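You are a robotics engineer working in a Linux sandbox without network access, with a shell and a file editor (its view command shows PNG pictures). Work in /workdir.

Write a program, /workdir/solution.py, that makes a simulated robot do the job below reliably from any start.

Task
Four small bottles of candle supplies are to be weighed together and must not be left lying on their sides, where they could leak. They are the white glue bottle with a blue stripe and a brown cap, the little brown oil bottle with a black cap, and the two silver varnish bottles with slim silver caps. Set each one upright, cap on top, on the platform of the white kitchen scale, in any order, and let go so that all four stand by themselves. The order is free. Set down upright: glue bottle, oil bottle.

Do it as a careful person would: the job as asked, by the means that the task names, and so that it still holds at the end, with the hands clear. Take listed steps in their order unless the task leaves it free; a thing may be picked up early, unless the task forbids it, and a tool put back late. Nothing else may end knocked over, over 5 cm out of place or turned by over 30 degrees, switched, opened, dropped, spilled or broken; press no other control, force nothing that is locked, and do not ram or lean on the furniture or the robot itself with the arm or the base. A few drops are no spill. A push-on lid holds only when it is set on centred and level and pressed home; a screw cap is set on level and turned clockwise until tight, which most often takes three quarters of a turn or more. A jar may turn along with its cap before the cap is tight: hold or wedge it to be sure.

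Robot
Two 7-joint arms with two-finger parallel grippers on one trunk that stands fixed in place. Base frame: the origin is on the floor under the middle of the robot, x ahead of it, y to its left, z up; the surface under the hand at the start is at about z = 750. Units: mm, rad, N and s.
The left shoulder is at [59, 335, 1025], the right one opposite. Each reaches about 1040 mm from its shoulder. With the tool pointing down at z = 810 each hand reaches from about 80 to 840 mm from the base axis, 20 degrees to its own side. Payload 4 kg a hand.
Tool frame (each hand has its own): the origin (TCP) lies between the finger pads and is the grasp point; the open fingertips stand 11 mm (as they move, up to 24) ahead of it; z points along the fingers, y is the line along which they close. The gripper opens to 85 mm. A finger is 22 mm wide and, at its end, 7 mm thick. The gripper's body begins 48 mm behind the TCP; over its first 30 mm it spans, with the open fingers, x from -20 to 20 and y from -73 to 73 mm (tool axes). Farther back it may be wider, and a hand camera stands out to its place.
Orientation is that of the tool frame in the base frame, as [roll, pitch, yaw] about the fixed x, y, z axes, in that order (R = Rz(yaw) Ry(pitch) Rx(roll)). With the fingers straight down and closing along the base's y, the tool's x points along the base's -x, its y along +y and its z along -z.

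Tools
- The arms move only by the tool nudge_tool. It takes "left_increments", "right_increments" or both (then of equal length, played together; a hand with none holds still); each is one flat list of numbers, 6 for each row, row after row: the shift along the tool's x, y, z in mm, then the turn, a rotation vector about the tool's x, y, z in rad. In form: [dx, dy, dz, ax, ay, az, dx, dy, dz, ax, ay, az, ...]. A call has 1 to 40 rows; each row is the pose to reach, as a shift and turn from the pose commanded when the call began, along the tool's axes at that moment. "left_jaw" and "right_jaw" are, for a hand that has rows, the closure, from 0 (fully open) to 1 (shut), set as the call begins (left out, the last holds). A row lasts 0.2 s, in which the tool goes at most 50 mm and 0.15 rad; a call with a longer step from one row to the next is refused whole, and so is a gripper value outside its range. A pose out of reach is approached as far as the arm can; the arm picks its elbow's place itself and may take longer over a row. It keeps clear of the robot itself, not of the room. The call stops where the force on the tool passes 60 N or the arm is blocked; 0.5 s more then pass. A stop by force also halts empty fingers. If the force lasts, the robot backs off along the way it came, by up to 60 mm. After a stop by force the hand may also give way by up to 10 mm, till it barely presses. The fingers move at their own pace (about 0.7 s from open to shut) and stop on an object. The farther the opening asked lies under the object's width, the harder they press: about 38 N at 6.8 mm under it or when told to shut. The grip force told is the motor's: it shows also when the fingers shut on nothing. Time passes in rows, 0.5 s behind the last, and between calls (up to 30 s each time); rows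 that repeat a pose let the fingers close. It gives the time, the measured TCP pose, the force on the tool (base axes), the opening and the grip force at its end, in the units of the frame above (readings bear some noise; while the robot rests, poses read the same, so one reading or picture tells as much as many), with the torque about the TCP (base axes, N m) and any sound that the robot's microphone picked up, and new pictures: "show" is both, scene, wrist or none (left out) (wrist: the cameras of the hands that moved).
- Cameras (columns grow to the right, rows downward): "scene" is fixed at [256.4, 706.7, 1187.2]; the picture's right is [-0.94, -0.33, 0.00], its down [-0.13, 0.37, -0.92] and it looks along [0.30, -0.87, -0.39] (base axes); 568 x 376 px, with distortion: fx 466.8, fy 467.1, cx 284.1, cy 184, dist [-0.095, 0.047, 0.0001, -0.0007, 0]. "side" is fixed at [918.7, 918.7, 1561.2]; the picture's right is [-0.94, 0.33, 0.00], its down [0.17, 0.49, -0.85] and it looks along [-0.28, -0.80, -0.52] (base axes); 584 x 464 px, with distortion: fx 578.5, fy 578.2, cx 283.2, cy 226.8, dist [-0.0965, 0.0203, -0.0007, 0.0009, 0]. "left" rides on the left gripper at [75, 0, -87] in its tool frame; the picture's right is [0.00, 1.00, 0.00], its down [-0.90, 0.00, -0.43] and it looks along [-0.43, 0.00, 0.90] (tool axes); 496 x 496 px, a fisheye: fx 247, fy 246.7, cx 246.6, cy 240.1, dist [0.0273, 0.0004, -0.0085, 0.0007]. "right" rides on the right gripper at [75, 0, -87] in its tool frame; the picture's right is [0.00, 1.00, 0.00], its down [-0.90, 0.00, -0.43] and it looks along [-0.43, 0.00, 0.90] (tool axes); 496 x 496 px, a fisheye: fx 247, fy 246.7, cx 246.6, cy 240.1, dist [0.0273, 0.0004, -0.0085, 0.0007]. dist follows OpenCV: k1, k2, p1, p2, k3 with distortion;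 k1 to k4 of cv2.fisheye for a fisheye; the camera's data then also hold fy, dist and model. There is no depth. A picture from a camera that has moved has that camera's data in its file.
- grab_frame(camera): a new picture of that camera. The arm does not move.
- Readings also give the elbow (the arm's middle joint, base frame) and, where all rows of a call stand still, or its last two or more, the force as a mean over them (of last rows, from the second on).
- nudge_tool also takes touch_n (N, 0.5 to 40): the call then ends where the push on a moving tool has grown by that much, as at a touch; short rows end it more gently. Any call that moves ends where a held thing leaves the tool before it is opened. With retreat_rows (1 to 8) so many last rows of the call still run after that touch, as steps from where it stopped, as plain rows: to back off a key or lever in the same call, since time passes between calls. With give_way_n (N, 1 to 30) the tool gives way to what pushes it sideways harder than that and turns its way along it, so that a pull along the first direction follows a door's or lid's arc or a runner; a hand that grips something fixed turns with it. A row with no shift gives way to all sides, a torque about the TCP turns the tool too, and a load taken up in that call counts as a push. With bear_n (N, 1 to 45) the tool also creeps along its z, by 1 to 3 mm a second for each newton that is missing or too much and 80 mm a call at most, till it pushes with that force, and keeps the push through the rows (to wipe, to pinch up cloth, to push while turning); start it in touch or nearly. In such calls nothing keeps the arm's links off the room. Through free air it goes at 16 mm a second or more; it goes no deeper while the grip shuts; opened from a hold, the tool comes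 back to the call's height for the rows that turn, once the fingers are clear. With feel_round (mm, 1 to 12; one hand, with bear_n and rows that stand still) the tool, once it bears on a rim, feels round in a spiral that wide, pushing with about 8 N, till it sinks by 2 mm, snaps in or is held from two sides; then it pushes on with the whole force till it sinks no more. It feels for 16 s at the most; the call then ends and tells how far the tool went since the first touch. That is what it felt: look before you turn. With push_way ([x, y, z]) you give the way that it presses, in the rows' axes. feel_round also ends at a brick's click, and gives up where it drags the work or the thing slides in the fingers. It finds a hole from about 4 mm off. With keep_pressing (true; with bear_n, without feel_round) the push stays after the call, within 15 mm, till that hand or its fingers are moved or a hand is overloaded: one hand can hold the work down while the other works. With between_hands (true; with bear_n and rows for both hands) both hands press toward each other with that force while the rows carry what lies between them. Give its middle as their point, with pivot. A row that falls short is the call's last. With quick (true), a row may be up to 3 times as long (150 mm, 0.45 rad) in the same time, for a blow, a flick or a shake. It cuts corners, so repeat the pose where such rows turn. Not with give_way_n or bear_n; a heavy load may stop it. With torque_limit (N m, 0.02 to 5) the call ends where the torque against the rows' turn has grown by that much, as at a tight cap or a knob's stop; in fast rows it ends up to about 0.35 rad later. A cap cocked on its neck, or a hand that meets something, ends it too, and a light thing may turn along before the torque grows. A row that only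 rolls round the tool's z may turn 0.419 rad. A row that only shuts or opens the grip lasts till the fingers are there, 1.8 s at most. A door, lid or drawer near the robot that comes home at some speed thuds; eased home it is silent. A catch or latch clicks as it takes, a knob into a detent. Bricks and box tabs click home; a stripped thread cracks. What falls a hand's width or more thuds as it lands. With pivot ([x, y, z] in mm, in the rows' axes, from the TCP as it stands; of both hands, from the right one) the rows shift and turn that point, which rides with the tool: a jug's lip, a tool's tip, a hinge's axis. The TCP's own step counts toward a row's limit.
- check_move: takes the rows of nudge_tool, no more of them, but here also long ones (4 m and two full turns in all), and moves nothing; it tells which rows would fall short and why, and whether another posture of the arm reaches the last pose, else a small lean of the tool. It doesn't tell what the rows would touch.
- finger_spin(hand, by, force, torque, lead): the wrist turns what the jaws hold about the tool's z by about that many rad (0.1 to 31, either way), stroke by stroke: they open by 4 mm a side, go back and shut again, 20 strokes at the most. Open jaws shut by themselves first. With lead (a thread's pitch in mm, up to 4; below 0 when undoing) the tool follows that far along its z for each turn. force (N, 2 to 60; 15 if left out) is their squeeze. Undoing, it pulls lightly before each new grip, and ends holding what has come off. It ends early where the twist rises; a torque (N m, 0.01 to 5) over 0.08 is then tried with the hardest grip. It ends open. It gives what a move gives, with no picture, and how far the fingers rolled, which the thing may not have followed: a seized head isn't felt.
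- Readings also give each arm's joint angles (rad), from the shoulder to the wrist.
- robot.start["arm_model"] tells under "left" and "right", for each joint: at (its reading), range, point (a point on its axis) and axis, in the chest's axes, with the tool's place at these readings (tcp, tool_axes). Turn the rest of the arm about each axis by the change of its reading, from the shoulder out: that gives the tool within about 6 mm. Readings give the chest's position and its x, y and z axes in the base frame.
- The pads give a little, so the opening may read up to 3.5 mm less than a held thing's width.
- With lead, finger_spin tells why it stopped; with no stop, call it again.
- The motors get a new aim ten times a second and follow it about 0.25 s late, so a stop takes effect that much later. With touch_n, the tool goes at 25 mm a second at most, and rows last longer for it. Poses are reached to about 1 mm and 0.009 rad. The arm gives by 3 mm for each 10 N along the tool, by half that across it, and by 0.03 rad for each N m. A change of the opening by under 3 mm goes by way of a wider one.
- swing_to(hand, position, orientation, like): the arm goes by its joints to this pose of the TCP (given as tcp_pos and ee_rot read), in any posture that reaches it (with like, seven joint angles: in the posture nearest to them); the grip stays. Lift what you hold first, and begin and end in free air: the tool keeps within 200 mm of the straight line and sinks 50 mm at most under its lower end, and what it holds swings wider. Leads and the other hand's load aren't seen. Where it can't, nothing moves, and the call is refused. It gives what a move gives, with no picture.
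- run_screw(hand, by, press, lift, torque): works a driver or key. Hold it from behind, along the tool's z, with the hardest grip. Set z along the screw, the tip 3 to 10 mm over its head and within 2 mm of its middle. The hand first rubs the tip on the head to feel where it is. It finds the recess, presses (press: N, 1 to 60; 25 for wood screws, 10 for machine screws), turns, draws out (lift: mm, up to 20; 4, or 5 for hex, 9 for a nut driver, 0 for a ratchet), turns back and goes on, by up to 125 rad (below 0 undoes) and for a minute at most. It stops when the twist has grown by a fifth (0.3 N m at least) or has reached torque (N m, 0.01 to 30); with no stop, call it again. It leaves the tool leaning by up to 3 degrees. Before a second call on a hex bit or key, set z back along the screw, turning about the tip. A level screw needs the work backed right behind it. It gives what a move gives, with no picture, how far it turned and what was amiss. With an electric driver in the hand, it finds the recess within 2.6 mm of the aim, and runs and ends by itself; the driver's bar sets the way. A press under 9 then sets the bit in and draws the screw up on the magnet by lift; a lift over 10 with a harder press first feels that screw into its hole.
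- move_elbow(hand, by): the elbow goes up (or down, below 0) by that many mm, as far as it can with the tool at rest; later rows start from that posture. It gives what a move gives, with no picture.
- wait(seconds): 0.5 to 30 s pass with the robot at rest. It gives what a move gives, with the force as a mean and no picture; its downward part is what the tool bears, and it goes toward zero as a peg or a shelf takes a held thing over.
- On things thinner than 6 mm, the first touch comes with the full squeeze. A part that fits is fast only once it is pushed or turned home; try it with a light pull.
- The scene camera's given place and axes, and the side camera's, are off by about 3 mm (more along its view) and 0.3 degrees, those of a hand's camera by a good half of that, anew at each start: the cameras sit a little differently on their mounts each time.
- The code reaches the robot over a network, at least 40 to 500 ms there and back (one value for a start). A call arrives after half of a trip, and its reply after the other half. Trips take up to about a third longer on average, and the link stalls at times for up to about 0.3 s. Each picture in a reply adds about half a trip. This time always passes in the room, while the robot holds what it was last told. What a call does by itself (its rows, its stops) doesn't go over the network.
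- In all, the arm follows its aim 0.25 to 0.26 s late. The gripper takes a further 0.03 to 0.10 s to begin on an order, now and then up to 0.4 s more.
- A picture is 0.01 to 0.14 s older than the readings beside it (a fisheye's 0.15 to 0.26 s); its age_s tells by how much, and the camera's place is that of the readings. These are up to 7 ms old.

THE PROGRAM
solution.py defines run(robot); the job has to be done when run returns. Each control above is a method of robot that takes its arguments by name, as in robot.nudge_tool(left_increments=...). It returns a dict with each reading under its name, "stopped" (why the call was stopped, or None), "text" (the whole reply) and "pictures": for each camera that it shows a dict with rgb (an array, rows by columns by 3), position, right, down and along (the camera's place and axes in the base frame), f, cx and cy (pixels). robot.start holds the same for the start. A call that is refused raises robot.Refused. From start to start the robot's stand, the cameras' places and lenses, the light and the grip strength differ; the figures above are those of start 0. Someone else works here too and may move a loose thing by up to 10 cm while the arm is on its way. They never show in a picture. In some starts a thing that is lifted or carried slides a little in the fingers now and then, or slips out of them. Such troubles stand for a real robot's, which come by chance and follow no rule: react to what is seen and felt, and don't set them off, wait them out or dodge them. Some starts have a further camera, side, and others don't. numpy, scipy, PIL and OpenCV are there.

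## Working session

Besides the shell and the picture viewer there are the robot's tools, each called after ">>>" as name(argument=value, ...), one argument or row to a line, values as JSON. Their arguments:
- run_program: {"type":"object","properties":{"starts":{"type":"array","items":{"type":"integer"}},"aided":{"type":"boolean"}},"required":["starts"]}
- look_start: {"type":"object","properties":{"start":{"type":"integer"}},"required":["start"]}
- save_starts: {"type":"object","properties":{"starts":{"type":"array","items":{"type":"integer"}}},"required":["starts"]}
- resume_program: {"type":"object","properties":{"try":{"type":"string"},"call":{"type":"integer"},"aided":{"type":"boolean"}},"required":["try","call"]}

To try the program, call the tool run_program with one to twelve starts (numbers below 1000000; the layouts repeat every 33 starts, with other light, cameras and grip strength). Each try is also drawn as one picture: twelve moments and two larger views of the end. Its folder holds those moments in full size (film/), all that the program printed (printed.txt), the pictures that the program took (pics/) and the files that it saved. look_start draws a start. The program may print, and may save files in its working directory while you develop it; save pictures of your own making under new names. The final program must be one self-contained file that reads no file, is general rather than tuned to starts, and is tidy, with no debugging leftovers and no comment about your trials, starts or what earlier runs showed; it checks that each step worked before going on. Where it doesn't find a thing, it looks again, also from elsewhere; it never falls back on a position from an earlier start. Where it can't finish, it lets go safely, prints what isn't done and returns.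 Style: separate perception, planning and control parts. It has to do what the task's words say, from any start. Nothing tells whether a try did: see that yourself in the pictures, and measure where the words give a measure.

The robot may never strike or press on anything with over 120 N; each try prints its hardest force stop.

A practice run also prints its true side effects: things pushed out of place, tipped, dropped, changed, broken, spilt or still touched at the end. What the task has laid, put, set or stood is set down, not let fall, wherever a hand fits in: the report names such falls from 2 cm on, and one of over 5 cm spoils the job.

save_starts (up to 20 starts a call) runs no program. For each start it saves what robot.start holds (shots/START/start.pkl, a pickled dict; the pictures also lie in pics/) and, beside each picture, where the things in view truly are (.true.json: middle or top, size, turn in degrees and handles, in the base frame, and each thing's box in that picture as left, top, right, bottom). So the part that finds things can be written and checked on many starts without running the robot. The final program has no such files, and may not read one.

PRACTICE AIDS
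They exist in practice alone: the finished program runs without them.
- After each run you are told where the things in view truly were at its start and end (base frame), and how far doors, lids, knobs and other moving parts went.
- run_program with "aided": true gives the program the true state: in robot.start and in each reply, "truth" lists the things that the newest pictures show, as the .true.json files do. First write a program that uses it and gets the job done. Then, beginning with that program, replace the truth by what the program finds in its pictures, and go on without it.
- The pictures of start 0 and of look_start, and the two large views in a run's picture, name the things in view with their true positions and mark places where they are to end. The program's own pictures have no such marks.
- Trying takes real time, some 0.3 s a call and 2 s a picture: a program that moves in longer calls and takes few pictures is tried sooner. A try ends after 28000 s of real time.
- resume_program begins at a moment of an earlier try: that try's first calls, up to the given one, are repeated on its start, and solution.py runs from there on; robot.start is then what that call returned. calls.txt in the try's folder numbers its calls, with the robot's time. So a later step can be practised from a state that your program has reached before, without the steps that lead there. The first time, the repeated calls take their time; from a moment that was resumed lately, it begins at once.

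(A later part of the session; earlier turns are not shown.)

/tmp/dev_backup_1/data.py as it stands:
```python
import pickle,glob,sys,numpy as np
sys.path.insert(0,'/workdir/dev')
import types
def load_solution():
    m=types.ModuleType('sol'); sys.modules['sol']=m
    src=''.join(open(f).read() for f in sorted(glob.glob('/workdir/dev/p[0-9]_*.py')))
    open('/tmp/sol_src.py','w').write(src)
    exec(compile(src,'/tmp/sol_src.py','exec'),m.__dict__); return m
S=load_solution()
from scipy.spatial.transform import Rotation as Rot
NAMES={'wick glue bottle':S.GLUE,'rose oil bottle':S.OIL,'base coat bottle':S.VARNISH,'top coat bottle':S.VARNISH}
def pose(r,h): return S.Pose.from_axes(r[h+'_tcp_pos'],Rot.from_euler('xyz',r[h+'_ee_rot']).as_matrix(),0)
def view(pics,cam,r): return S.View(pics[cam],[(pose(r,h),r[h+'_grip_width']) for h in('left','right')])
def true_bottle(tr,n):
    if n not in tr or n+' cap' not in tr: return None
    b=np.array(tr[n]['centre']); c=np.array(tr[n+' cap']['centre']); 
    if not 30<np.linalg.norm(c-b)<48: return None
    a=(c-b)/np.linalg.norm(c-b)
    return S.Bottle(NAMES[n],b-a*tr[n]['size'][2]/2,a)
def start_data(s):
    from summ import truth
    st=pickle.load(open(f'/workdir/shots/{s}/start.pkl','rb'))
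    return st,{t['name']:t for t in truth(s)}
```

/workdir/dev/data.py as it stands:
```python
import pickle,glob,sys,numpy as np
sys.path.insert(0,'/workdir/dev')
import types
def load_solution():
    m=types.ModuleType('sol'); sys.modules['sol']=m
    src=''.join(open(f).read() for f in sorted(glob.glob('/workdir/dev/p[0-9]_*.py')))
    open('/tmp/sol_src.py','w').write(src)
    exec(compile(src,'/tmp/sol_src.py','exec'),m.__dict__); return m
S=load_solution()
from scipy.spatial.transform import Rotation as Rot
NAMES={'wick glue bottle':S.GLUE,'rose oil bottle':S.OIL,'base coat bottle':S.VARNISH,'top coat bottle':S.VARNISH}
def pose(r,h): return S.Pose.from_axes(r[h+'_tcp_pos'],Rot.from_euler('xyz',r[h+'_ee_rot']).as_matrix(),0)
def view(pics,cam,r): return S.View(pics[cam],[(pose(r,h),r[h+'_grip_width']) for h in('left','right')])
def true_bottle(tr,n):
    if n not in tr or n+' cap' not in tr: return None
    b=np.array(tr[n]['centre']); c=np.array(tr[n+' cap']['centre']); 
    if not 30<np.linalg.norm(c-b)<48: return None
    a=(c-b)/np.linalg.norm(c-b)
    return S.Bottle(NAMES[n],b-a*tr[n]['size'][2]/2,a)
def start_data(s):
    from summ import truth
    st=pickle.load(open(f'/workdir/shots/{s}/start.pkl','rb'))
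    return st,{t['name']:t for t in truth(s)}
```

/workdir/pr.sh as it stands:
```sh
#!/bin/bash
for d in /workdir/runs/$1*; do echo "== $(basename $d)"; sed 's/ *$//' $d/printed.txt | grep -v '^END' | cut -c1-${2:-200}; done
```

>>> run_program(
  starts=[27,28,29,30,31,32,40,41,42,43],
  aided=true,
)

```text
start 27: the program ran to its end; ended at 233 s after 106 calls; force stops 0; side effects: none; picture: runs/013_start27/film.png
truly, at the start (base frame, mm): wick glue bottle middle [604.0, -273.0, 766.0], turned -135.0 degrees; kitchen scale pan top [843.0, 25.0, 768.0], turned -90.0 degrees; rose oil bottle middle [550.0, 41.0, 762.0], turned 11.0 degrees; top coat bottle middle [550.0, 211.0, 765.0], turned -90.0 degrees; base coat bottle middle [548.0, -108.0, 765.0], turned -14.0 degrees; base coat bottle cap middle [548.0, -148.0, 766.0], turned -14.0 degrees; green wax cactus middle [550.0, -220.0, 764.0], turned -90.0 degrees; soy wax cube middle [550.0, -40.0, 759.0], turned -90.0 degrees; rose oil bottle cap middle [555.0, 5.0, 761.0], turned 11.0 degrees; top coat bottle cap middle [550.0, 171.0, 766.0], turned -90.0 degrees; soy wax cube middle [549.0, 103.0, 759.0], turned -86.0 degrees; soy wax cube middle [550.0, 282.0, 759.0], turned -90.0 degrees; seven-cup succulent mould middle [761.0, -163.0, 836.0], turned -80.0 degrees; wick glue bottle cap middle [634.0, -303.0, 766.0], turned -135.0 degrees
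truly, at the end (base frame, mm): wick glue bottle middle [863.0, -19.0, 789.0], turned -32.0 degrees; kitchen scale pan top [843.0, 25.0, 768.0], turned -90.0 degrees; rose oil bottle middle [804.0, -19.0, 793.0], turned 36.0 degrees; top coat bottle middle [805.0, 66.0, 788.0], turned 31.0 degrees; base coat bottle middle [866.0, 65.0, 788.0], turned 12.0 degrees; seven-cup succulent mould middle [761.0, -163.0, 836.0], turned -80.0 degrees; green wax cactus middle [550.0, -220.0, 764.0], turned -90.0 degrees; round candle glass middle [760.0, 160.0, 773.0], turned -90.0 degrees; soy wax cube middle [547.0, 103.0, 759.0], turned -88.0 degrees; tool case lid middle [823.0, -175.0, 815.0], turned to -0.0 degrees (shut 0.0, open 100.0); top coat bottle cap middle [805.0, 66.0, 828.0], turned 31.0 degrees; soy wax cube middle [550.0, 282.0, 759.0], turned -90.0 degrees; tabbed wick middle [800.0, 215.0, 785.0], turned -90.0 degrees; soy wax cube middle [550.0, -40.0, 759.0], turned -90.0 degrees; kitchen scale tare button middle [739.0, -30.0, 769.0], slid to -0.0 (shut 0.0, open 2.0); rose oil bottle cap middle [804.0, -19.0, 830.0], turned 36.0 degrees
truly, parts that move: tool case lid turns from 0 (shut) to 100 (open) degrees: -0 at the start, -0 to -0 on the way, -0 at the end; kitchen scale tare button slides from 0 (shut) to 2 (open) mm: -0 at the start, -0 to -0 on the way, -0 at the end

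start 28: the program ran to its end; ended at 223 s after 99 calls; force stops 0; side effects: none; picture: runs/013_start28/film.png
truly, at the start (base frame, mm): wick glue bottle middle [604.0, -273.0, 766.0], turned -135.0 degrees; kitchen scale pan top [843.0, 25.0, 768.0], turned -90.0 degrees; rose oil bottle middle [550.0, 42.0, 762.0], turned 11.0 degrees; top coat bottle middle [550.0, 211.0, 765.0], turned -90.0 degrees; base coat bottle middle [548.0, -108.0, 765.0], turned -14.0 degrees; base coat bottle cap middle [548.0, -148.0, 766.0], turned -14.0 degrees; green wax cactus middle [550.0, -220.0, 764.0], turned -90.0 degrees; soy wax cube middle [550.0, -40.0, 759.0], turned -90.0 degrees; rose oil bottle cap middle [555.0, 5.0, 761.0], turned 11.0 degrees; top coat bottle cap middle [550.0, 171.0, 766.0], turned -90.0 degrees; soy wax cube middle [549.0, 103.0, 759.0], turned -86.0 degrees; seven-cup succulent mould middle [761.0, -163.0, 836.0], turned -80.0 degrees; wick glue bottle cap middle [634.0, -303.0, 766.0], turned -135.0 degrees; soy wax cube middle [550.0, 282.0, 759.0], turned -90.0 degrees; kitchen scale tare button middle [739.0, -30.0, 769.0], slid to -0.0 (shut 0.0, open 2.0)
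truly, at the end (base frame, mm): wick glue bottle middle [863.0, -20.0, 789.0], turned -33.0 degrees; kitchen scale pan top [843.0, 25.0, 768.0], turned -90.0 degrees; rose oil bottle middle [804.0, -18.0, 793.0], turned 36.0 degrees; top coat bottle middle [804.0, 65.0, 788.0], turned 11.0 degrees; base coat bottle middle [863.0, 66.0, 788.0], turned 8.0 degrees; seven-cup succulent mould middle [761.0, -163.0, 836.0], turned -80.0 degrees; green wax cactus middle [550.0, -220.0, 764.0], turned -90.0 degrees; soy wax cube middle [549.0, 103.0, 759.0], turned -86.0 degrees; round candle glass middle [760.0, 160.0, 773.0], turned -90.0 degrees; tool case lid middle [823.0, -175.0, 815.0], turned to -0.0 degrees (shut 0.0, open 100.0); top coat bottle cap middle [804.0, 65.0, 828.0], turned 11.0 degrees; soy wax cube middle [550.0, 282.0, 759.0], turned -90.0 degrees; tabbed wick middle [800.0, 215.0, 785.0], turned -90.0 degrees; soy wax cube middle [550.0, -40.0, 759.0], turned -90.0 degrees; kitchen scale tare button middle [739.0, -30.0, 769.0], slid to -0.0 (shut 0.0, open 2.0); rose oil bottle cap middle [804.0, -18.0, 830.0], turned 36.0 degrees
truly, parts that move: kitchen scale tare button slides from 0 (shut) to 2 (open) mm: -0 at the start, -0 to -0 on the way, -0 at the end; tool case lid turns from 0 (shut) to 100 (open) degrees: -0 at the start, -0 to -0 on the way, -0 at the end

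start 29: the program ran to its end; ended at 223 s after 99 calls; force stops 0; side effects: none; picture: runs/013_start29/film.png
truly, at the start (base frame, mm): wick glue bottle middle [604.0, -273.0, 766.0], turned -135.0 degrees; kitchen scale pan top [843.0, 25.0, 768.0], turned -90.0 degrees; rose oil bottle middle [550.0, 41.0, 762.0], turned 11.0 degrees; top coat bottle middle [550.0, 211.0, 765.0], turned -90.0 degrees; base coat bottle middle [548.0, -108.0, 765.0], turned -14.0 degrees; top coat bottle cap middle [550.0, 171.0, 766.0], turned -90.0 degrees; soy wax cube middle [549.0, 103.0, 759.0], turned -86.0 degrees; soy wax cube middle [550.0, 282.0, 759.0], turned -90.0 degrees; rose oil bottle cap middle [555.0, 5.0, 761.0], turned 11.0 degrees; base coat bottle cap middle [548.0, -148.0, 766.0], turned -14.0 degrees; soy wax cube middle [550.0, -40.0, 759.0], turned -90.0 degrees; green wax cactus middle [550.0, -220.0, 764.0], turned -90.0 degrees; wick glue bottle cap middle [634.0, -303.0, 766.0], turned -135.0 degrees; seven-cup succulent mould middle [761.0, -163.0, 836.0], turned -80.0 degrees; round candle glass middle [760.0, 160.0, 773.0], turned -90.0 degrees
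truly, at the end (base frame, mm): wick glue bottle middle [866.0, -20.0, 789.0], turned -34.0 degrees; kitchen scale pan top [843.0, 25.0, 768.0], turned -90.0 degrees; rose oil bottle middle [805.0, -19.0, 793.0], turned 125.0 degrees; top coat bottle middle [807.0, 67.0, 788.0], turned 28.0 degrees; base coat bottle middle [868.0, 68.0, 788.0], turned 12.0 degrees; seven-cup succulent mould middle [761.0, -163.0, 836.0], turned -80.0 degrees; green wax cactus middle [550.0, -220.0, 764.0], turned -90.0 degrees; soy wax cube middle [549.0, 103.0, 759.0], turned -86.0 degrees; round candle glass middle [760.0, 160.0, 773.0], turned -90.0 degrees; tool case lid middle [823.0, -175.0, 815.0], turned to -0.0 degrees (shut 0.0, open 100.0); top coat bottle cap middle [807.0, 67.0, 828.0], turned 28.0 degrees; soy wax cube middle [550.0, 282.0, 759.0], turned -90.0 degrees; tabbed wick middle [800.0, 215.0, 785.0], turned -90.0 degrees; soy wax cube middle [550.0, -40.0, 759.0], turned -90.0 degrees; kitchen scale tare button middle [739.0, -30.0, 769.0], slid to -0.0 (shut 0.0, open 2.0); rose oil bottle cap middle [805.0, -19.0, 830.0], turned 125.0 degrees
truly, parts that move: kitchen scale tare button slides from 0 (shut) to 2 (open) mm: -0 at the start, -0 to -0 on the way, -0 at the end; tool case lid turns from 0 (shut) to 100 (open) degrees: -0 at the start, -0 to -0 on the way, -0 at the end

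start 30: the program ran to its end; ended at 208 s after 88 calls; force stops 0; side effects: none; picture: runs/013_start30/film.png
truly, at the start (base frame, mm): wick glue bottle middle [604.0, -273.0, 766.0], turned -135.0 degrees; kitchen scale pan top [843.0, 25.0, 768.0], turned -90.0 degrees; rose oil bottle middle [550.0, 41.0, 762.0], turned 11.0 degrees; top coat bottle middle [550.0, 211.0, 765.0], turned -90.0 degrees; base coat bottle middle [548.0, -108.0, 765.0], turned -14.0 degrees; top coat bottle cap middle [550.0, 171.0, 766.0], turned -90.0 degrees; soy wax cube middle [549.0, 103.0, 759.0], turned -86.0 degrees; soy wax cube middle [550.0, 282.0, 759.0], turned -90.0 degrees; rose oil bottle cap middle [555.0, 5.0, 761.0], turned 11.0 degrees; soy wax cube middle [550.0, -40.0, 759.0], turned -90.0 degrees; base coat bottle cap middle [548.0, -148.0, 766.0], turned -14.0 degrees; green wax cactus middle [550.0, -220.0, 764.0], turned -90.0 degrees
truly, at the end (base frame, mm): wick glue bottle middle [867.0, -20.0, 789.0], turned -34.0 degrees; kitchen scale pan top [843.0, 25.0, 768.0], turned -90.0 degrees; rose oil bottle middle [807.0, -20.0, 793.0], turned 35.0 degrees; top coat bottle middle [811.0, 66.0, 788.0], turned 14.0 degrees; base coat bottle middle [871.0, 65.0, 788.0], turned 24.0 degrees; seven-cup succulent mould middle [761.0, -163.0, 836.0], turned -80.0 degrees; green wax cactus middle [550.0, -220.0, 764.0], turned -90.0 degrees; soy wax cube middle [549.0, 103.0, 759.0], turned -86.0 degrees; round candle glass middle [760.0, 160.0, 773.0], turned -90.0 degrees; tool case lid middle [823.0, -175.0, 815.0], turned to -0.0 degrees (shut 0.0, open 100.0); top coat bottle cap middle [811.0, 66.0, 828.0], turned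 14.0 degrees; soy wax cube middle [550.0, 282.0, 759.0], turned -90.0 degrees; tabbed wick middle [800.0, 215.0, 785.0], turned -90.0 degrees; soy wax cube middle [550.0, -40.0, 759.0], turned -90.0 degrees; kitchen scale tare button middle [739.0, -30.0, 769.0], slid to -0.0 (shut 0.0, open 2.0); rose oil bottle cap middle [807.0, -20.0, 830.0], turned 35.0 degrees
truly, parts that move: kitchen scale tare button slides from 0 (shut) to 2 (open) mm: -0 at the start, -0 to -0 on the way, -0 at the end; tool case lid turns from 0 (shut) to 100 (open) degrees: -0 at the start, -0 to -0 on the way, -0 at the end

start 31: the program ran to its end; ended at 240 s after 102 calls; force stops 0; side effects: none; picture: runs/013_start31/film.png
truly, at the start (base frame, mm): wick glue bottle middle [604.0, -273.0, 766.0], turned -135.0 degrees; kitchen scale pan top [843.0, 25.0, 768.0], turned -90.0 degrees; rose oil bottle middle [550.0, 41.0, 762.0], turned 11.0 degrees; top coat bottle middle [550.0, 211.0, 765.0], turned -90.0 degrees; base coat bottle middle [548.0, -108.0, 765.0], turned -14.0 degrees; soy wax cube middle [550.0, 282.0, 759.0], turned -90.0 degrees; top coat bottle cap middle [550.0, 171.0, 766.0], turned -90.0 degrees; base coat bottle cap middle [548.0, -148.0, 766.0], turned -14.0 degrees; green wax cactus middle [550.0, -220.0, 764.0], turned -90.0 degrees; soy wax cube middle [549.0, 103.0, 759.0], turned -86.0 degrees; soy wax cube middle [550.0, -40.0, 759.0], turned -90.0 degrees; rose oil bottle cap middle [555.0, 5.0, 761.0], turned 11.0 degrees; wick glue bottle cap middle [634.0, -303.0, 766.0], turned -135.0 degrees; seven-cup succulent mould middle [761.0, -163.0, 836.0], turned -80.0 degrees; brown mailer box middle [752.0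, 300.0, 763.0], turned -88.0 degrees; round candle glass middle [760.0, 160.0, 773.0], turned -90.0 degrees
truly, at the end (base frame, mm): wick glue bottle middle [870.0, -15.0, 789.0], turned -34.0 degrees; kitchen scale pan top [843.0, 25.0, 768.0], turned -90.0 degrees; rose oil bottle middle [811.0, -17.0, 793.0], turned 36.0 degrees; top coat bottle middle [811.0, 69.0, 788.0], turned 18.0 degrees; base coat bottle middle [870.0, 68.0, 788.0], turned 25.0 degrees; seven-cup succulent mould middle [761.0, -163.0, 836.0], turned -80.0 degrees; green wax cactus middle [550.0, -220.0, 764.0], turned -90.0 degrees; round candle glass middle [760.0, 160.0, 773.0], turned -90.0 degrees; soy wax cube middle [549.0, 103.0, 759.0], turned -86.0 degrees; tool case lid middle [823.0, -175.0, 815.0], turned to -0.0 degrees (shut 0.0, open 100.0); top coat bottle cap middle [811.0, 69.0, 828.0], turned 18.0 degrees; soy wax cube middle [550.0, 282.0, 759.0], turned -90.0 degrees; tabbed wick middle [800.0, 215.0, 785.0], turned -90.0 degrees; soy wax cube middle [550.0, -40.0, 759.0], turned -90.0 degrees; kitchen scale tare button middle [739.0, -30.0, 769.0], slid to -0.0 (shut 0.0, open 2.0); brown mailer box middle [752.0, 300.0, 763.0], turned -88.0 degrees
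truly, parts that move: tool case lid turns from 0 (shut) to 100 (open) degrees: -0 at the start, -0 to -0 on the way, -0 at the end; kitchen scale tare button slides from 0 (shut) to 2 (open) mm: -0 at the start, -0 to -0 on the way, -0 at the end

start 32: the program ran to its end; ended at 186 s after 82 calls; force stops 0; side effects: none; picture: runs/013_start32/film.png
truly, at the start (base frame, mm): wick glue bottle middle [604.0, -273.0, 766.0], turned -135.0 degrees; kitchen scale pan top [843.0, 25.0, 768.0], turned -90.0 degrees; rose oil bottle middle [550.0, 42.0, 762.0], turned 11.0 degrees; top coat bottle middle [550.0, 211.0, 765.0], turned -90.0 degrees; base coat bottle middle [548.0, -108.0, 765.0], turned -14.0 degrees; top coat bottle cap middle [550.0, 171.0, 766.0], turned -90.0 degrees; soy wax cube middle [550.0, 282.0, 759.0], turned -90.0 degrees; soy wax cube middle [549.0, 103.0, 759.0], turned -86.0 degrees; base coat bottle cap middle [548.0, -148.0, 766.0], turned -14.0 degrees; green wax cactus middle [550.0, -220.0, 764.0], turned -90.0 degrees; soy wax cube middle [550.0, -40.0, 759.0], turned -90.0 degrees; rose oil bottle cap middle [555.0, 5.0, 761.0], turned 11.0 degrees; wick glue bottle cap middle [634.0, -303.0, 766.0], turned -135.0 degrees; seven-cup succulent mould middle [761.0, -163.0, 836.0], turned -80.0 degrees
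truly, at the end (base frame, mm): wick glue bottle middle [865.0, -22.0, 789.0], turned -34.0 degrees; kitchen scale pan top [843.0, 25.0, 768.0], turned -90.0 degrees; rose oil bottle middle [806.0, -21.0, 793.0], turned 36.0 degrees; top coat bottle middle [809.0, 65.0, 788.0], turned 11.0 degrees; base coat bottle middle [867.0, 64.0, 788.0], turned 15.0 degrees; seven-cup succulent mould middle [761.0, -163.0, 836.0], turned -80.0 degrees; green wax cactus middle [550.0, -220.0, 764.0], turned -90.0 degrees; round candle glass middle [760.0, 160.0, 773.0], turned -90.0 degrees; soy wax cube middle [549.0, 103.0, 759.0], turned -86.0 degrees; tool case lid middle [823.0, -175.0, 815.0], turned to -0.0 degrees (shut 0.0, open 100.0); top coat bottle cap middle [809.0, 65.0, 828.0], turned 11.0 degrees; tabbed wick middle [800.0, 215.0, 785.0], turned -90.0 degrees; soy wax cube middle [550.0, 282.0, 759.0], turned -90.0 degrees; soy wax cube middle [550.0, -40.0, 759.0], turned -90.0 degrees; kitchen scale tare button middle [739.0, -30.0, 769.0], slid to -0.0 (shut 0.0, open 2.0); rose oil bottle cap middle [806.0, -21.0, 830.0], turned 36.0 degrees
truly, parts that move: tool case lid turns from 0 (shut) to 100 (open) degrees: -0 at the start, -0 to -0 on the way, -0 at the end; kitchen scale tare button slides from 0 (shut) to 2 (open) mm: -0 at the start, -0 to -0 on the way, -0 at the end

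start 40: the program ran to its end; ended at 180 s after 82 calls; force stops 0; side effects: none; picture: runs/013_start40/film.png
truly, at the start (base frame, mm): wick glue bottle middle [604.0, -323.0, 766.0], turned -135.0 degrees; kitchen scale pan top [843.0, -25.0, 768.0], turned -90.0 degrees; rose oil bottle middle [550.0, -8.0, 762.0], turned 11.0 degrees; top coat bottle middle [550.0, 161.0, 765.0], turned -90.0 degrees; base coat bottle middle [548.0, -158.0, 765.0], turned -14.0 degrees; base coat bottle cap middle [548.0, -198.0, 766.0], turned -14.0 degrees; top coat bottle cap middle [550.0, 121.0, 766.0], turned -90.0 degrees; soy wax cube middle [550.0, 232.0, 759.0], turned -90.0 degrees; green wax cactus middle [550.0, -270.0, 764.0], turned -90.0 degrees; soy wax cube middle [550.0, -90.0, 759.0], turned -90.0 degrees; soy wax cube middle [549.0, 53.0, 759.0], turned -86.0 degrees; rose oil bottle cap middle [555.0, -45.0, 761.0], turned 11.0 degrees; wick glue bottle cap middle [634.0, -353.0, 766.0], turned -135.0 degrees; seven-cup succulent mould middle [761.0, -213.0, 836.0], turned -80.0 degrees
truly, at the end (base frame, mm): wick glue bottle middle [870.0, -68.0, 789.0], turned -36.0 degrees; kitchen scale pan top [843.0, -25.0, 768.0], turned -90.0 degrees; rose oil bottle middle [811.0, -68.0, 793.0], turned 32.0 degrees; top coat bottle middle [811.0, 18.0, 788.0], turned 19.0 degrees; base coat bottle middle [872.0, 18.0, 788.0], turned 22.0 degrees; seven-cup succulent mould middle [761.0, -213.0, 836.0], turned -80.0 degrees; soy wax cube middle [550.0, 232.0, 759.0], turned -90.0 degrees; soy wax cube middle [550.0, -90.0, 759.0], turned -90.0 degrees; kitchen scale tare button middle [739.0, -80.0, 769.0], slid to -0.0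 (shut 0.0, open 2.0); round candle glass middle [760.0, 110.0, 773.0], turned -90.0 degrees; green wax cactus middle [550.0, -270.0, 764.0], turned -90.0 degrees; rose oil bottle cap middle [811.0, -68.0, 830.0], turned 32.0 degrees; tabbed wick middle [800.0, 165.0, 785.0], turned -90.0 degrees; tool case lid middle [823.0, -225.0, 815.0], turned to -0.0 degrees (shut 0.0, open 100.0); brown mailer box middle [752.0, 250.0, 763.0], turned -88.0 degrees; soy wax cube middle [549.0, 53.0, 759.0], turned -86.0 degrees
truly, parts that move: kitchen scale tare button slides from 0 (shut) to 2 (open) mm: -0 at the start, -0 to -0 on the way, -0 at the end; tool case lid turns from 0 (shut) to 100 (open) degrees: -0 at the start, -0 to -0 on the way, -0 at the end

start 41: the program ran to its end; ended at 187 s after 82 calls; force stops 0; side effects: none; picture: runs/013_start41/film.png
truly, at the start (base frame, mm): wick glue bottle middle [604.0, -273.0, 766.0], turned -135.0 degrees; kitchen scale pan top [843.0, 25.0, 768.0], turned -90.0 degrees; rose oil bottle middle [550.0, 41.0, 762.0], turned 11.0 degrees; top coat bottle middle [550.0, 211.0, 765.0], turned -90.0 degrees; base coat bottle middle [548.0, -108.0, 765.0], turned -14.0 degrees; top coat bottle cap middle [550.0, 171.0, 766.0], turned -90.0 degrees; base coat bottle cap middle [548.0, -148.0, 766.0], turned -14.0 degrees; soy wax cube middle [550.0, 282.0, 759.0], turned -90.0 degrees; soy wax cube middle [549.0, 103.0, 759.0], turned -86.0 degrees; green wax cactus middle [550.0, -220.0, 764.0], turned -90.0 degrees; soy wax cube middle [550.0, -40.0, 759.0], turned -90.0 degrees; rose oil bottle cap middle [555.0, 5.0, 761.0], turned 11.0 degrees; seven-cup succulent mould middle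 [761.0, -163.0, 836.0], turned -80.0 degrees; wick glue bottle cap middle [634.0, -303.0, 766.0], turned -135.0 degrees
truly, at the end (base frame, mm): wick glue bottle middle [867.0, -18.0, 789.0], turned -34.0 degrees; kitchen scale pan top [843.0, 25.0, 768.0], turned -90.0 degrees; rose oil bottle middle [807.0, -17.0, 793.0], turned 36.0 degrees; top coat bottle middle [809.0, 66.0, 788.0], turned 14.0 degrees; base coat bottle middle [868.0, 66.0, 788.0], turned 24.0 degrees; seven-cup succulent mould middle [761.0, -163.0, 836.0], turned -80.0 degrees; green wax cactus middle [550.0, -220.0, 764.0], turned -90.0 degrees; soy wax cube middle [549.0, 103.0, 759.0], turned -86.0 degrees; round candle glass middle [760.0, 160.0, 773.0], turned -90.0 degrees; tool case lid middle [823.0, -175.0, 815.0], turned to -0.0 degrees (shut 0.0, open 100.0); top coat bottle cap middle [809.0, 66.0, 828.0], turned 14.0 degrees; soy wax cube middle [550.0, 282.0, 759.0], turned -90.0 degrees; tabbed wick middle [800.0, 215.0, 785.0], turned -90.0 degrees; soy wax cube middle [550.0, -40.0, 759.0], turned -90.0 degrees; kitchen scale tare button middle [739.0, -30.0, 769.0], slid to -0.0 (shut 0.0, open 2.0); rose oil bottle cap middle [807.0, -17.0, 830.0], turned 36.0 degrees
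truly, parts that move: tool case lid turns from 0 (shut) to 100 (open) degrees: -0 at the start, -0 to -0 on the way, -0 at the end; kitchen scale tare button slides from 0 (shut) to 2 (open) mm: -0 at the start, -0 to -0 on the way, -0 at the end

start 42: the program ran to its end; ended at 178 s after 82 calls; force stops 0; side effects: none; picture: runs/013_start42/film.png
truly, at the start (base frame, mm): wick glue bottle middle [554.0, -273.0, 766.0], turned -135.0 degrees; kitchen scale pan top [793.0, 25.0, 768.0], turned -90.0 degrees; rose oil bottle middle [500.0, 42.0, 762.0], turned 11.0 degrees; top coat bottle middle [500.0, 211.0, 765.0], turned -90.0 degrees; base coat bottle middle [498.0, -108.0, 765.0], turned -14.0 degrees; top coat bottle cap middle [500.0, 171.0, 766.0], turned -90.0 degrees; base coat bottle cap middle [498.0, -148.0, 766.0], turned -14.0 degrees; soy wax cube middle [499.0, 103.0, 759.0], turned -86.0 degrees; green wax cactus middle [500.0, -220.0, 764.0], turned -90.0 degrees; soy wax cube middle [500.0, 282.0, 759.0], turned -90.0 degrees; soy wax cube middle [500.0, -40.0, 759.0], turned -90.0 degrees; rose oil bottle cap middle [505.0, 5.0, 761.0], turned 11.0 degrees; wick glue bottle cap middle [584.0, -303.0, 766.0], turned -135.0 degrees; seven-cup succulent mould middle [711.0, -163.0, 836.0], turned -80.0 degrees; round candle glass middle [710.0, 160.0, 773.0], turned -90.0 degrees; kitchen scale tare button middle [689.0, -30.0, 769.0], slid to -0.0 (shut 0.0, open 2.0)
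truly, at the end (base frame, mm): wick glue bottle middle [819.0, -17.0, 789.0], turned -33.0 degrees; kitchen scale pan top [793.0, 25.0, 768.0], turned -90.0 degrees; rose oil bottle middle [757.0, -18.0, 793.0], turned 37.0 degrees; top coat bottle middle [759.0, 66.0, 788.0], turned 20.0 degrees; base coat bottle middle [821.0, 66.0, 788.0], turned 25.0 degrees; seven-cup succulent mould middle [711.0, -163.0, 836.0], turned -80.0 degrees; tool case lid middle [773.0, -175.0, 815.0], turned to -0.0 degrees (shut 0.0, open 100.0); round candle glass middle [710.0, 160.0, 773.0], turned -90.0 degrees; top coat bottle cap middle [759.0, 66.0, 828.0], turned 20.0 degrees; tabbed wick middle [750.0, 215.0, 785.0], turned -90.0 degrees; grey-green wax slab middle [828.0, -155.0, 837.0], turned -90.0 degrees; blue silicone tub middle [828.0, -155.0, 838.0], turned -90.0 degrees; rose oil bottle cap middle [757.0, -18.0, 830.0], turned 37.0 degrees; white tool case middle [773.0, -175.0, 778.0], turned -90.0 degrees; tabbed wick middle [782.0, 227.0, 785.0], turned -90.0 degrees; kitchen scale tare button middle [689.0, -30.0, 769.0], slid to -0.0 (shut 0.0, open 2.0)
truly, parts that move: kitchen scale tare button slides from 0 (shut) to 2 (open) mm: -0 at the start, -0 to -0 on the way, -0 at the end; tool case lid turns from 0 (shut) to 100 (open) degrees: -0 at the start, -0 to -0 on the way, -0 at the end

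start 43: the program ran to its end; ended at 189 s after 82 calls; force stops 0; side effects: none; picture: runs/013_start43/film.png
truly, at the start (base frame, mm): wick glue bottle middle [604.0, -323.0, 766.0], turned -135.0 degrees; kitchen scale pan top [843.0, -25.0, 768.0], turned -90.0 degrees; rose oil bottle middle [550.0, -9.0, 762.0], turned 11.0 degrees; top coat bottle middle [550.0, 161.0, 765.0], turned -90.0 degrees; base coat bottle middle [548.0, -158.0, 765.0], turned -14.0 degrees; base coat bottle cap middle [548.0, -198.0, 766.0], turned -14.0 degrees; green wax cactus middle [550.0, -270.0, 764.0], turned -90.0 degrees; soy wax cube middle [550.0, -90.0, 759.0], turned -90.0 degrees; rose oil bottle cap middle [555.0, -45.0, 761.0], turned 11.0 degrees; wick glue bottle cap middle [634.0, -353.0, 766.0], turned -135.0 degrees; soy wax cube middle [549.0, 53.0, 759.0], turned -86.0 degrees; seven-cup succulent mould middle [761.0, -213.0, 836.0], turned -80.0 degrees; top coat bottle cap middle [550.0, 121.0, 766.0], turned -90.0 degrees
truly, at the end (base frame, mm): wick glue bottle middle [871.0, -69.0, 789.0], turned -36.0 degrees; kitchen scale pan top [843.0, -25.0, 768.0], turned -90.0 degrees; rose oil bottle middle [810.0, -69.0, 793.0], turned 32.0 degrees; top coat bottle middle [811.0, 16.0, 788.0], turned 14.0 degrees; base coat bottle middle [873.0, 15.0, 788.0], turned 12.0 degrees; seven-cup succulent mould middle [761.0, -213.0, 836.0], turned -80.0 degrees; soy wax cube middle [550.0, 232.0, 759.0], turned -90.0 degrees; soy wax cube middle [550.0, -90.0, 759.0], turned -90.0 degrees; kitchen scale tare button middle [739.0, -80.0, 769.0], slid to -0.0 (shut 0.0, open 2.0); round candle glass middle [760.0, 110.0,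 773.0], turned -90.0 degrees; green wax cactus middle [550.0, -270.0, 764.0], turned -90.0 degrees; rose oil bottle cap middle [810.0, -69.0, 830.0], turned 32.0 degrees; tool case lid middle [823.0, -225.0, 815.0], turned to -0.0 degrees (shut 0.0, open 100.0); brown mailer box middle [752.0, 250.0, 763.0], turned -88.0 degrees; tabbed wick middle [800.0, 165.0, 785.0], turned -90.0 degrees; soy wax cube middle [549.0, 53.0, 759.0], turned -86.0 degrees
truly, parts that move: kitchen scale tare button slides from 0 (shut) to 2 (open) mm: -0 at the start, -0 to -0 on the way, -0 at the end; tool case lid turns from 0 (shut) to 100 (open) degrees: -0 at the start, -0 to -0 on the way, -0 at the end
```

```bash
cd /workdir && for s in 27 28 29 30 31; do ./pr.sh 013_start$s 190; done | grep -v 'grasp '
```

```text
== 013_start27
  8 survey t=9 scale [839.  23. 768.] -0.3 [('g', 0.89, 'L', 614, -292), ('o', 0.83, 'L', 549, 30), ('v', 0.53, 'L', 544, -127), ('v', 0.51, 'L', 550, 192)]
  12 close glue 0.88 [ 586 -258  766] tilt 90 err [-3  0  0] 0.2 true tilt 90
  18 held w32.6 glue 0.82 [635  25 789] tilt 1 err [2 0 0] 0.8 true tilt 0
  21 held w32.6 glue 0.65 [864 -18 768] tilt 0 err [2 1 0] 1.9 true tilt 1
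  24 stood glue 0.91 [865 -19 768] tilt 0 err [2 0 0] 0.0 true tilt 0
  28 close varn 0.44 [547 -88 765] tilt 90 err [-1 -1  1] 1.5 true tilt 88
  34 held w30.1 varn 0.60 [633  24 786] tilt 1 err [-1 -1 -1] 1.7 true tilt 2
  37 held w30.1 varn 0.51 [869  64 767] tilt 2 err [ 2  0 -1] 0.1 true tilt 1
  40 stood varn 0.80 [867  66 768] tilt 0 err [1 1 0] 0.0 true tilt 0
  44 close oil  0.82 [544  66 762] tilt 90 err [-3  1 -1] 1.6 true tilt 92
  50 held w22.3 oil  0.59 [634  24 788] tilt 1 err [ 1  0 -2] 2.0 true tilt 1
  53 held w22.3 oil  0.89 [805 -18 767] tilt 1 err [ 1  0 -1] 0.7 true tilt 2
  56 stood oil  0.92 [805 -18 768] tilt 0 err [1 1 0] 0.0 true tilt 0
  60 close varn 0.47 [547 231 765] tilt 90 err [-3  0  1] 1.5 true tilt 88
   STOP 64 stopped in row 11 (right hand): the held thing left the tool; the commanded pose is now the measured one
Looking again, since the right hand was stopped in row 11 (right hand): the held thing left the tool; the commanded pose is now the measured one.
  73 survey t=153 scale [839.  23. 768.] -0.2 [('o', 0.91, 'S', 802, -20), ('g', 0.88, 'S', 862, -20), ('v', 0.69, 'S', 866, 64), ('v', 0.55, 'L', 577, 123)]
   CHECK 75 left hand would fall short: row 7, 8, 9, 10, 11, 13, 14, 15, 16, 17 (row 7: joint 7 at its end (1 is at the shoulder); short by 5.0 mm and 2.007 rad; another posture of the arm r
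   CHECK 76 left hand would fall short: row 7, 8, 9, 10, 11, 13, 14, 15, 16, 17 (row 7: joint 7 at its end (1 is at the shoulder); short by 4.0 mm and 2.007 rad; another posture of the arm r
   CHECK 77 left hand would fall short: row 7, 8, 9, 10, 11, 13 (row 7: joint 7 at its end (1 is at the shoulder); short by 5.0 mm and 2.007 rad; another posture of the arm reaches the last 
   CHECK 78 left hand would fall short: row 7, 8, 9, 10, 11, 13, 14, 15, 16, 17 (row 7: joint 7 at its end (1 is at the shoulder); short by 5.0 mm and 2.007 rad; another posture of the arm r
   CHECK 79 left hand would fall short: row 7, 8, 9, 10, 11, 13, 14, 15, 16, 17 (row 7: joint 7 at its end (1 is at the shoulder); short by 5.0 mm and 2.007 rad; another posture of the arm r
   CHECK 80 left hand would fall short: row 7, 8, 9, 10, 11, 13, 14, 15, 16, 17 (row 7: joint 7 at its end (1 is at the shoulder); short by 5.0 mm and 2.007 rad; another posture of the arm r
  84 close varn 0.53 [559 157 765] tilt 90 err [-2 -2  1] 1.5 true tilt 88
  90 held w17.0 varn 0.47 [636  25 789] tilt 2 err [0 0 1] 0.8 true tilt 3
  93 held w17.0 varn 0.60 [805  65 765] tilt 3 err [ 0 -1 -3] 3.7 true tilt 1
  96 stood varn 0.72 [806  67 768] tilt 0 err [1 1 0] 0.0 true tilt 0
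  104 survey t=219 scale [839.  24. 768.] -0.1 [('g', 0.9, 'S', 862, -20), ('o', 0.88, 'S', 802, -19), ('v', 0.82, 'S', 804, 66), ('v', 0.69, 'S', 866, 64)]
All four bottles stand on the scale.
time 233.3 calls 106 pics 29
== 013_start28
  8 survey t=10 scale [842.  23. 768.] -0.2 [('g', 0.89, 'L', 615, -289), ('o', 0.82, 'L', 550, 28), ('v', 0.54, 'L', 550, 188), ('v', 0.54, 'L', 545, -127)]
  12 close glue 0.98 [ 587 -259  766] tilt 90 err [-1 -1  0] 0.2 true tilt 90
  18 held w32.2 glue 0.81 [645  24 786] tilt 1 err [ 4  1 -1] 1.2 true tilt 0
  21 held w32.2 glue 0.68 [865 -20 766] tilt 1 err [ 3  0 -2] 0.8 true tilt 1
  24 stood glue 0.86 [866 -19 768] tilt 0 err [3 1 0] 0.0 true tilt 0
  28 close varn 0.62 [547 -87 765] tilt 90 err [-1  1  1] 1.4 true tilt 88
   STOP 32 stopped in row 5 (right hand): the held thing left the tool; the commanded pose is now the measured one
Looking again, since the right hand was stopped in row 5 (right hand): the held thing left the tool; the commanded pose is now the measured one.
  41 survey t=87 scale [841.  24. 768.] -0.1 [('g', 0.94, 'S', 861, -21), ('o', 0.84, 'L', 550, 27), ('v', 0.55, 'L', 566, -132), ('v', 0.48, 'L', 550, 188)]
  45 close varn 0.57 [558 -92 765] tilt 90 err [-1  0  1] 1.5 true tilt 88
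  51 held w29.9 varn 0.62 [639  25 786] tilt 1 err [ 2 -1 -1] 1.4 true tilt 2
  54 held w29.9 varn 0.62 [867  67 768] tilt 2 err [ 4  1 -1] 1.9 true tilt 1
  57 stood varn 0.80 [866  68 768] tilt 0 err [3 2 0] 0.0 true tilt 0
  61 close oil  0.91 [545  66 762] tilt 90 err [-1 -1 -1] 1.6 true tilt 92
  67 held w22.6 oil  0.64 [639  25 784] tilt 0 err [ 2  0 -2] 1.3 true tilt 1
  70 held w22.6 oil  0.91 [806 -18 766] tilt 0 err [ 2  0 -2] 0.2 true tilt 0
  73 stood oil  0.93 [807 -17 768] tilt 0 err [3 1 0] 0.0 true tilt 0
  77 close varn 0.65 [549 232 765] tilt 90 err [-1  1  1] 1.4 true tilt 88
  83 held w30.3 varn 0.65 [642  26 790] tilt 7 err [ 3  2 -1] 1.0 true tilt 7
  86 held w30.3 varn 0.72 [806  66 765] tilt 1 err [ 2  2 -3] 1.3 true tilt 0
  89 stood varn 0.71 [807  67 768] tilt 0 err [3 2 0] 0.0 true tilt 0
  97 survey t=211 scale [842.  23. 768.] -0.0 [('g', 0.94, 'S', 862, -22), ('o', 0.91, 'S', 802, -20), ('v', 0.79, 'S', 803, 63), ('v', 0.68, 'S', 863, 64)]
All four bottles stand on the scale.
time 222.8 calls 99 pics 29
== 013_start29
  8 survey t=10 scale [845.  24. 768.] -0.2 [('g', 0.82, 'L', 620, -289), ('o', 0.79, 'L', 551, 29), ('v', 0.52, 'L', 550, 190), ('v', 0.51, 'L', 548, -126)]
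  12 close glue 0.93 [ 587 -260  766] tilt 90 err [-2 -2  0] 0.4 true tilt 90
  18 held w32.6 glue 0.80 [643  25 785] tilt 1 err [4 1 0] 1.0 true tilt 0
  21 held w32.6 glue 0.64 [867 -20 767] tilt 1 err [ 0  0 -1] 0.5 true tilt 1
  24 stood glue 0.81 [867 -19 768] tilt 0 err [1 1 0] 0.0 true tilt 0
  28 close varn 0.52 [545 -88 765] tilt 90 err [-3 -1  1] 1.5 true tilt 88
  34 held w30.5 varn 0.58 [643  24 785] tilt 0 err [ 1  0 -2] 1.5 true tilt 1
  37 held w30.5 varn 0.43 [868  68 766] tilt 1 err [ 0  0 -3] 0.5 true tilt 2
  40 stood varn 0.74 [868  69 768] tilt 0 err [0 1 0] 0.0 true tilt 0
  44 close oil  0.93 [544  64 762] tilt 90 err [-3 -1 -1] 1.6 true tilt 92
   STOP 48 stopped in row 12 (right hand): the held thing left the tool; the commanded pose is now the measured one
Looking again, since the right hand was stopped in row 12 (right hand): the held thing left the tool; the commanded pose is now the measured one.
  57 survey t=120 scale [844.  25. 768.] -0.1 [('g', 0.87, 'S', 867, -18), ('o', 0.76, 'L', 565, 4), ('v', 0.67, 'S', 868, 69), ('v', 0.5, 'L', 550, 190)]
  61 close oil  0.82 [541  31 762] tilt 90 err [-2 -2 -1] 1.8 true tilt 92
  67 held w22.4 oil  0.77 [639  27 785] tilt 2 err [ 2  1 -3] 1.3 true tilt 2
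  70 held w22.4 oil  0.72 [805 -19 764] tilt 1 err [ 0  0 -4] 1.1 true tilt 0
  73 stood oil  0.90 [806 -16 768] tilt 0 err [1 3 0] 0.0 true tilt 0
  77 close varn 0.55 [548 230 765] tilt 90 err [-2 -1  1] 1.4 true tilt 88
  83 held w30.0 varn 0.60 [640  25 789] tilt 2 err [2 0 0] 1.3 true tilt 3
  86 held w30.0 varn 0.70 [807  67 765] tilt 1 err [ 1  1 -3] 0.9 true tilt 1
  89 stood varn 0.65 [808  68 768] tilt 0 err [1 1 0] 0.0 true tilt 0
  97 survey t=209 scale [845.  24. 768.] -0.3 [('o', 0.91, 'S', 804, -19), ('g', 0.87, 'S', 867, -20), ('v', 0.76, 'S', 806, 66), ('v', 0.67, 'S', 868, 68)]
All four bottles stand on the scale.
time 223.0 calls 99 pics 29
== 013_start30
Looking again, since the right hand fell short by 8 mm and 0.01 rad.
  14 survey t=22 scale [844.  23. 768.] -1.0 [('g', 0.87, 'L', 617, -287), ('o', 0.85, 'L', 550, 29), ('v', 0.56, 'L', 550, 191), ('v', 0.54, 'L', 547, -127)]
  18 close glue 0.96 [ 588 -257  766] tilt 90 err [-1  0  0] 0.3 true tilt 90
  24 held w32.6 glue 0.83 [642  25 785] tilt 1 err [3 0 1] 2.0 true tilt 1
  27 held w32.6 glue 0.71 [868 -20 770] tilt 1 err [2 0 1] 0.5 true tilt 1
  30 stood glue 0.92 [869 -21 768] tilt 0 err [ 2 -1  0] 0.0 true tilt 0
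  34 close varn 0.55 [547 -87 765] tilt 90 err [-1  1  1] 1.4 true tilt 88
  40 held w30.7 varn 0.60 [638  27 790] tilt 1 err [-1  0  2] 2.4 true tilt 1
  43 held w30.7 varn 0.59 [871  65 770] tilt 2 err [ 0 -1  1] 1.1 true tilt 2
  46 stood varn 0.81 [872  65 768] tilt 0 err [1 0 0] 0.0 true tilt 0
  50 close oil  0.92 [546  66 762] tilt 90 err [ 0  0 -1] 1.6 true tilt 92
  56 held w22.3 oil  0.66 [641  25 788] tilt 0 err [2 0 0] 1.9 true tilt 1
  59 held w22.3 oil  0.90 [808 -20 768] tilt 2 err [1 1 0] 1.1 true tilt 2
  62 stood oil  0.93 [809 -20 768] tilt 0 err [2 0 0] 0.0 true tilt 0
  66 close varn 0.64 [550 232 765] tilt 90 err [0 0 1] 1.4 true tilt 88
  72 held w30.4 varn 0.70 [637  26 789] tilt 2 err [0 0 1] 1.1 true tilt 3
  75 held w30.4 varn 0.49 [811  66 767] tilt 1 err [ 0  0 -1] 0.4 true tilt 1
  78 stood varn 0.75 [811  66 768] tilt 0 err [0 0 0] 0.0 true tilt 0
  86 survey t=193 scale [844.  24. 768.] -0.7 [('o', 0.93, 'S', 807, -20), ('g', 0.93, 'S', 868, -20), ('v', 0.83, 'S', 811, 66), ('v', 0.73, 'S', 872, 65)]
All four bottles stand on the scale.
time 207.6 calls 88 pics 26
== 013_start31
  8 survey t=10 scale [844.  26. 768.] 0.2 [('g', 0.86, 'L', 620, -287), ('o', 0.83, 'L', 551, 29), ('v', 0.55, 'L', 548, -126), ('v', 0.51, 'L', 548, 192)]
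  12 close glue 0.95 [ 590 -258  766] tilt 90 err [1 0 0] 0.8 true tilt 90
  18 held w32.4 glue 0.86 [641  26 787] tilt 3 err [ 0 -1  2] 1.5 true tilt 1
  21 held w32.4 glue 0.73 [870 -15 769] tilt 0 err [1 0 0] 1.5 true tilt 1
  24 stood glue 0.94 [871 -17 768] tilt 0 err [ 1 -2  0] 0.0 true tilt 0
  28 close varn 0.57 [549 -88 765] tilt 90 err [ 1 -1  1] 1.5 true tilt 88
  34 held w30.0 varn 0.61 [639  26 792] tilt 3 err [-2  0  2] 0.3 true tilt 4
  37 held w30.0 varn 0.55 [869  68 768] tilt 1 err [-2  0  0] 0.9 true tilt 1
  40 stood varn 0.78 [870  67 768] tilt 0 err [ 0 -1  0] 0.0 true tilt 0
  44 close oil  0.92 [547  64 762] tilt 90 err [ 1 -1 -1] 1.6 true tilt 92
   STOP 48 stopped in row 12 (right hand): the held thing left the tool; the commanded pose is now the measured one
Looking again, since the right hand was stopped in row 12 (right hand): the held thing left the tool; the commanded pose is now the measured one.
  57 survey t=126 scale [844.  26. 768.] 0.2 [('g', 0.97, 'S', 872, -14), ('o', 0.79, 'L', 579, 15), ('v', 0.71, 'S', 871, 69), ('v', 0.51, 'L', 549, 192)]
  61 close oil  0.90 [558  42 762] tilt 90 err [ 1 -2 -1] 1.8 true tilt 92
  67 held w22.5 oil  0.69 [639  25 784] tilt 4 err [0 0 1] 1.2 true tilt 5
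  70 held w22.5 oil  0.86 [807 -18 769] tilt 6 err [-1 -1  0] 1.5 true tilt 6
  73 held w22.5 oil  0.94 [811 -17 768] tilt 1 err [0 0 0] 0.9 true tilt 0
  76 stood oil  0.97 [811 -18 768] tilt 0 err [ 0 -1  0] 0.0 true tilt 0
  80 close varn 0.61 [550 231 765] tilt 90 err [ 0 -1  1] 1.4 true tilt 88
  86 held w30.4 varn 0.67 [636  23 787] tilt 1 err [-3 -2  1] 2.3 true tilt 2
  89 held w30.4 varn 0.62 [811  69 769] tilt 3 err [0 0 1] 1.2 true tilt 2
  92 stood varn 0.76 [810  69 768] tilt 0 err [-1  0  0] 0.0 true tilt 0
  100 survey t=227 scale [844.  26. 768.] 0.2 [('o', 0.94, 'S', 811, -16), ('g', 0.88, 'S', 872, -15), ('v', 0.8, 'S', 812, 70), ('v', 0.73, 'S', 872, 69)]
All four bottles stand on the scale.
time 239.6 calls 102 pics 30
```

```bash
cd /workdir && head -16 runs/013_start30/calls.txt; cd dev; cat > t21.py <<'EOF'
import pickle, sys, numpy as np
from data import *
log=pickle.load(open('/workdir/runs/013_start30/log.pkl','rb'))
for e in log[:6]:
    r=e[3]; print(e[0],e[1],list(e[2]),[ (np.round(r[h+'_tcp_pos']),np.round(r[h+'_joint angles'],2),np.round(r[h+'_elbow'])) for h in ('left','right')])
print(log[0][3]['text'][:1500])
EOF
python t21.py
```

```text
1 1.9 s nudge_tool
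2 4.2 s nudge_tool
3 4.5 s grab_frame
4 4.9 s grab_frame
5 8.5 s nudge_tool
6 10.8 s nudge_tool
7 13.4 s nudge_tool
8 15.7 s nudge_tool
9 16.0 s grab_frame
10 16.4 s grab_frame
11 20.0 s nudge_tool
12 22.3 s nudge_tool
13 22.6 s grab_frame
14 23.0 s grab_frame
15 38.5 s nudge_tool
16 38.7 s check_move
3 look_with_both ['right'] [(array([632., 167., 960.]), array([ 0.09,  0.79, -0.42,  1.01,  0.3 ,  1.4 ,  2.69]), array([ 359.,  310., 1322.])), (array([ 635., -173.,  963.]), array([-0.01,  0.85, -0.68,  0.98,  0.5 ,  1.46,  2.59]), array([ 375., -338., 1308.]))]
4 look_with_both ['left'] [(array([632., 167., 960.]), array([ 0.09,  0.79, -0.42,  1.01,  0.3 ,  1.4 ,  2.69]), array([ 359.,  310., 1322.])), (array([ 635., -173.,  963.]), array([-0.01,  0.85, -0.68,  0.98,  0.5 ,  1.46,  2.59]), array([ 375., -338., 1308.]))]
9 look_with_both ['right'] [(array([638., 170., 964.]), array([ 0.09,  0.8 , -0.44,  0.98,  0.32,  1.42,  2.7 ]), array([ 360.,  309., 1320.])), (array([ 633., -170.,  962.]), array([-0.01,  0.84, -0.68,  1.01,  0.48,  1.43,  2.59]), array([ 369., -342., 1307.]))]
10 look_with_both ['left'] [(array([638., 170., 964.]), array([ 0.09,  0.8 , -0.44,  0.98,  0.32,  1.42,  2.7 ]), array([ 360.,  309., 1320.])), (array([ 633., -170.,  962.]), array([-0.01,  0.84, -0.68,  1.01,  0.48,  1.43,  2.59]), array([ 369., -342., 1307.]))]
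13 look_with_both ['right'] [(array([759., 165., 946.]), array([ 0.12,  0.86, -0.35,  0.97,  0.43,  1.04,  2.67]), array([ 375.,  295., 1306.])), (array([ 760., -111.,  948.]), array([ 0.13,  0.95, -0.61,  0.85,  0.66,  1.15,  2.61]), array([ 398., -295., 1273.]))]
14 look_with_both ['left'] [(array([759., 165., 946.]), array([ 0.12,  0.86, -0.35,  0.97,  0.43,  1.04,  2.67]), array([ 375.,  295., 1306.])), (array([ 760., -111.,  948.]), array([ 0.13,  0.95, -0.61,  0.85,  0.66,  1.15,  2.61]), array([ 398., -295., 1273.]))]
time: 4.2
left_tcp_pos: [632.4, 167.2, 960.4]
left_ee_rot: [3.14, 0.0, 3.14]
left_contact_force: [-0.4, 0.1, 0.1]
left_wrist_torque: [-0.01, -0.01, -0.03]
left_grip_width: 2.7
left_finger_force: 0.0
left_joint angles: [0.093, 0.792, -0.424, 1.007, 0.302, 1.398, 2.69]
left_elbow: [358.7, 309.7, 1322.4]
right_tcp_pos: [635.0, -173.2, 962.6]
right_ee_rot: [3.142, -0.005, 3.14]
right_contact_force: [0.2, 0.8, 1.0]
right_wrist_torque: [-0.04, -0.02, 0.02]
right_grip_width: 4.0
right_finger_force: 0.1
right_joint angles: [-0.012, 0.848, -0.684, 0.983, 0.496, 1.457, 2.594]
right_elbow: [374.9, -338.0, 1307.6]
right joints allow a turn about the tool's z of: [6.283, -0.524]
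chest position: [-0.1, -0.1, 1024.8]
chest axes: [[1.0, 0.0, 0.0], [0.0, 1.0, 0.0], [0.0, 0.0, 1.0]]
```

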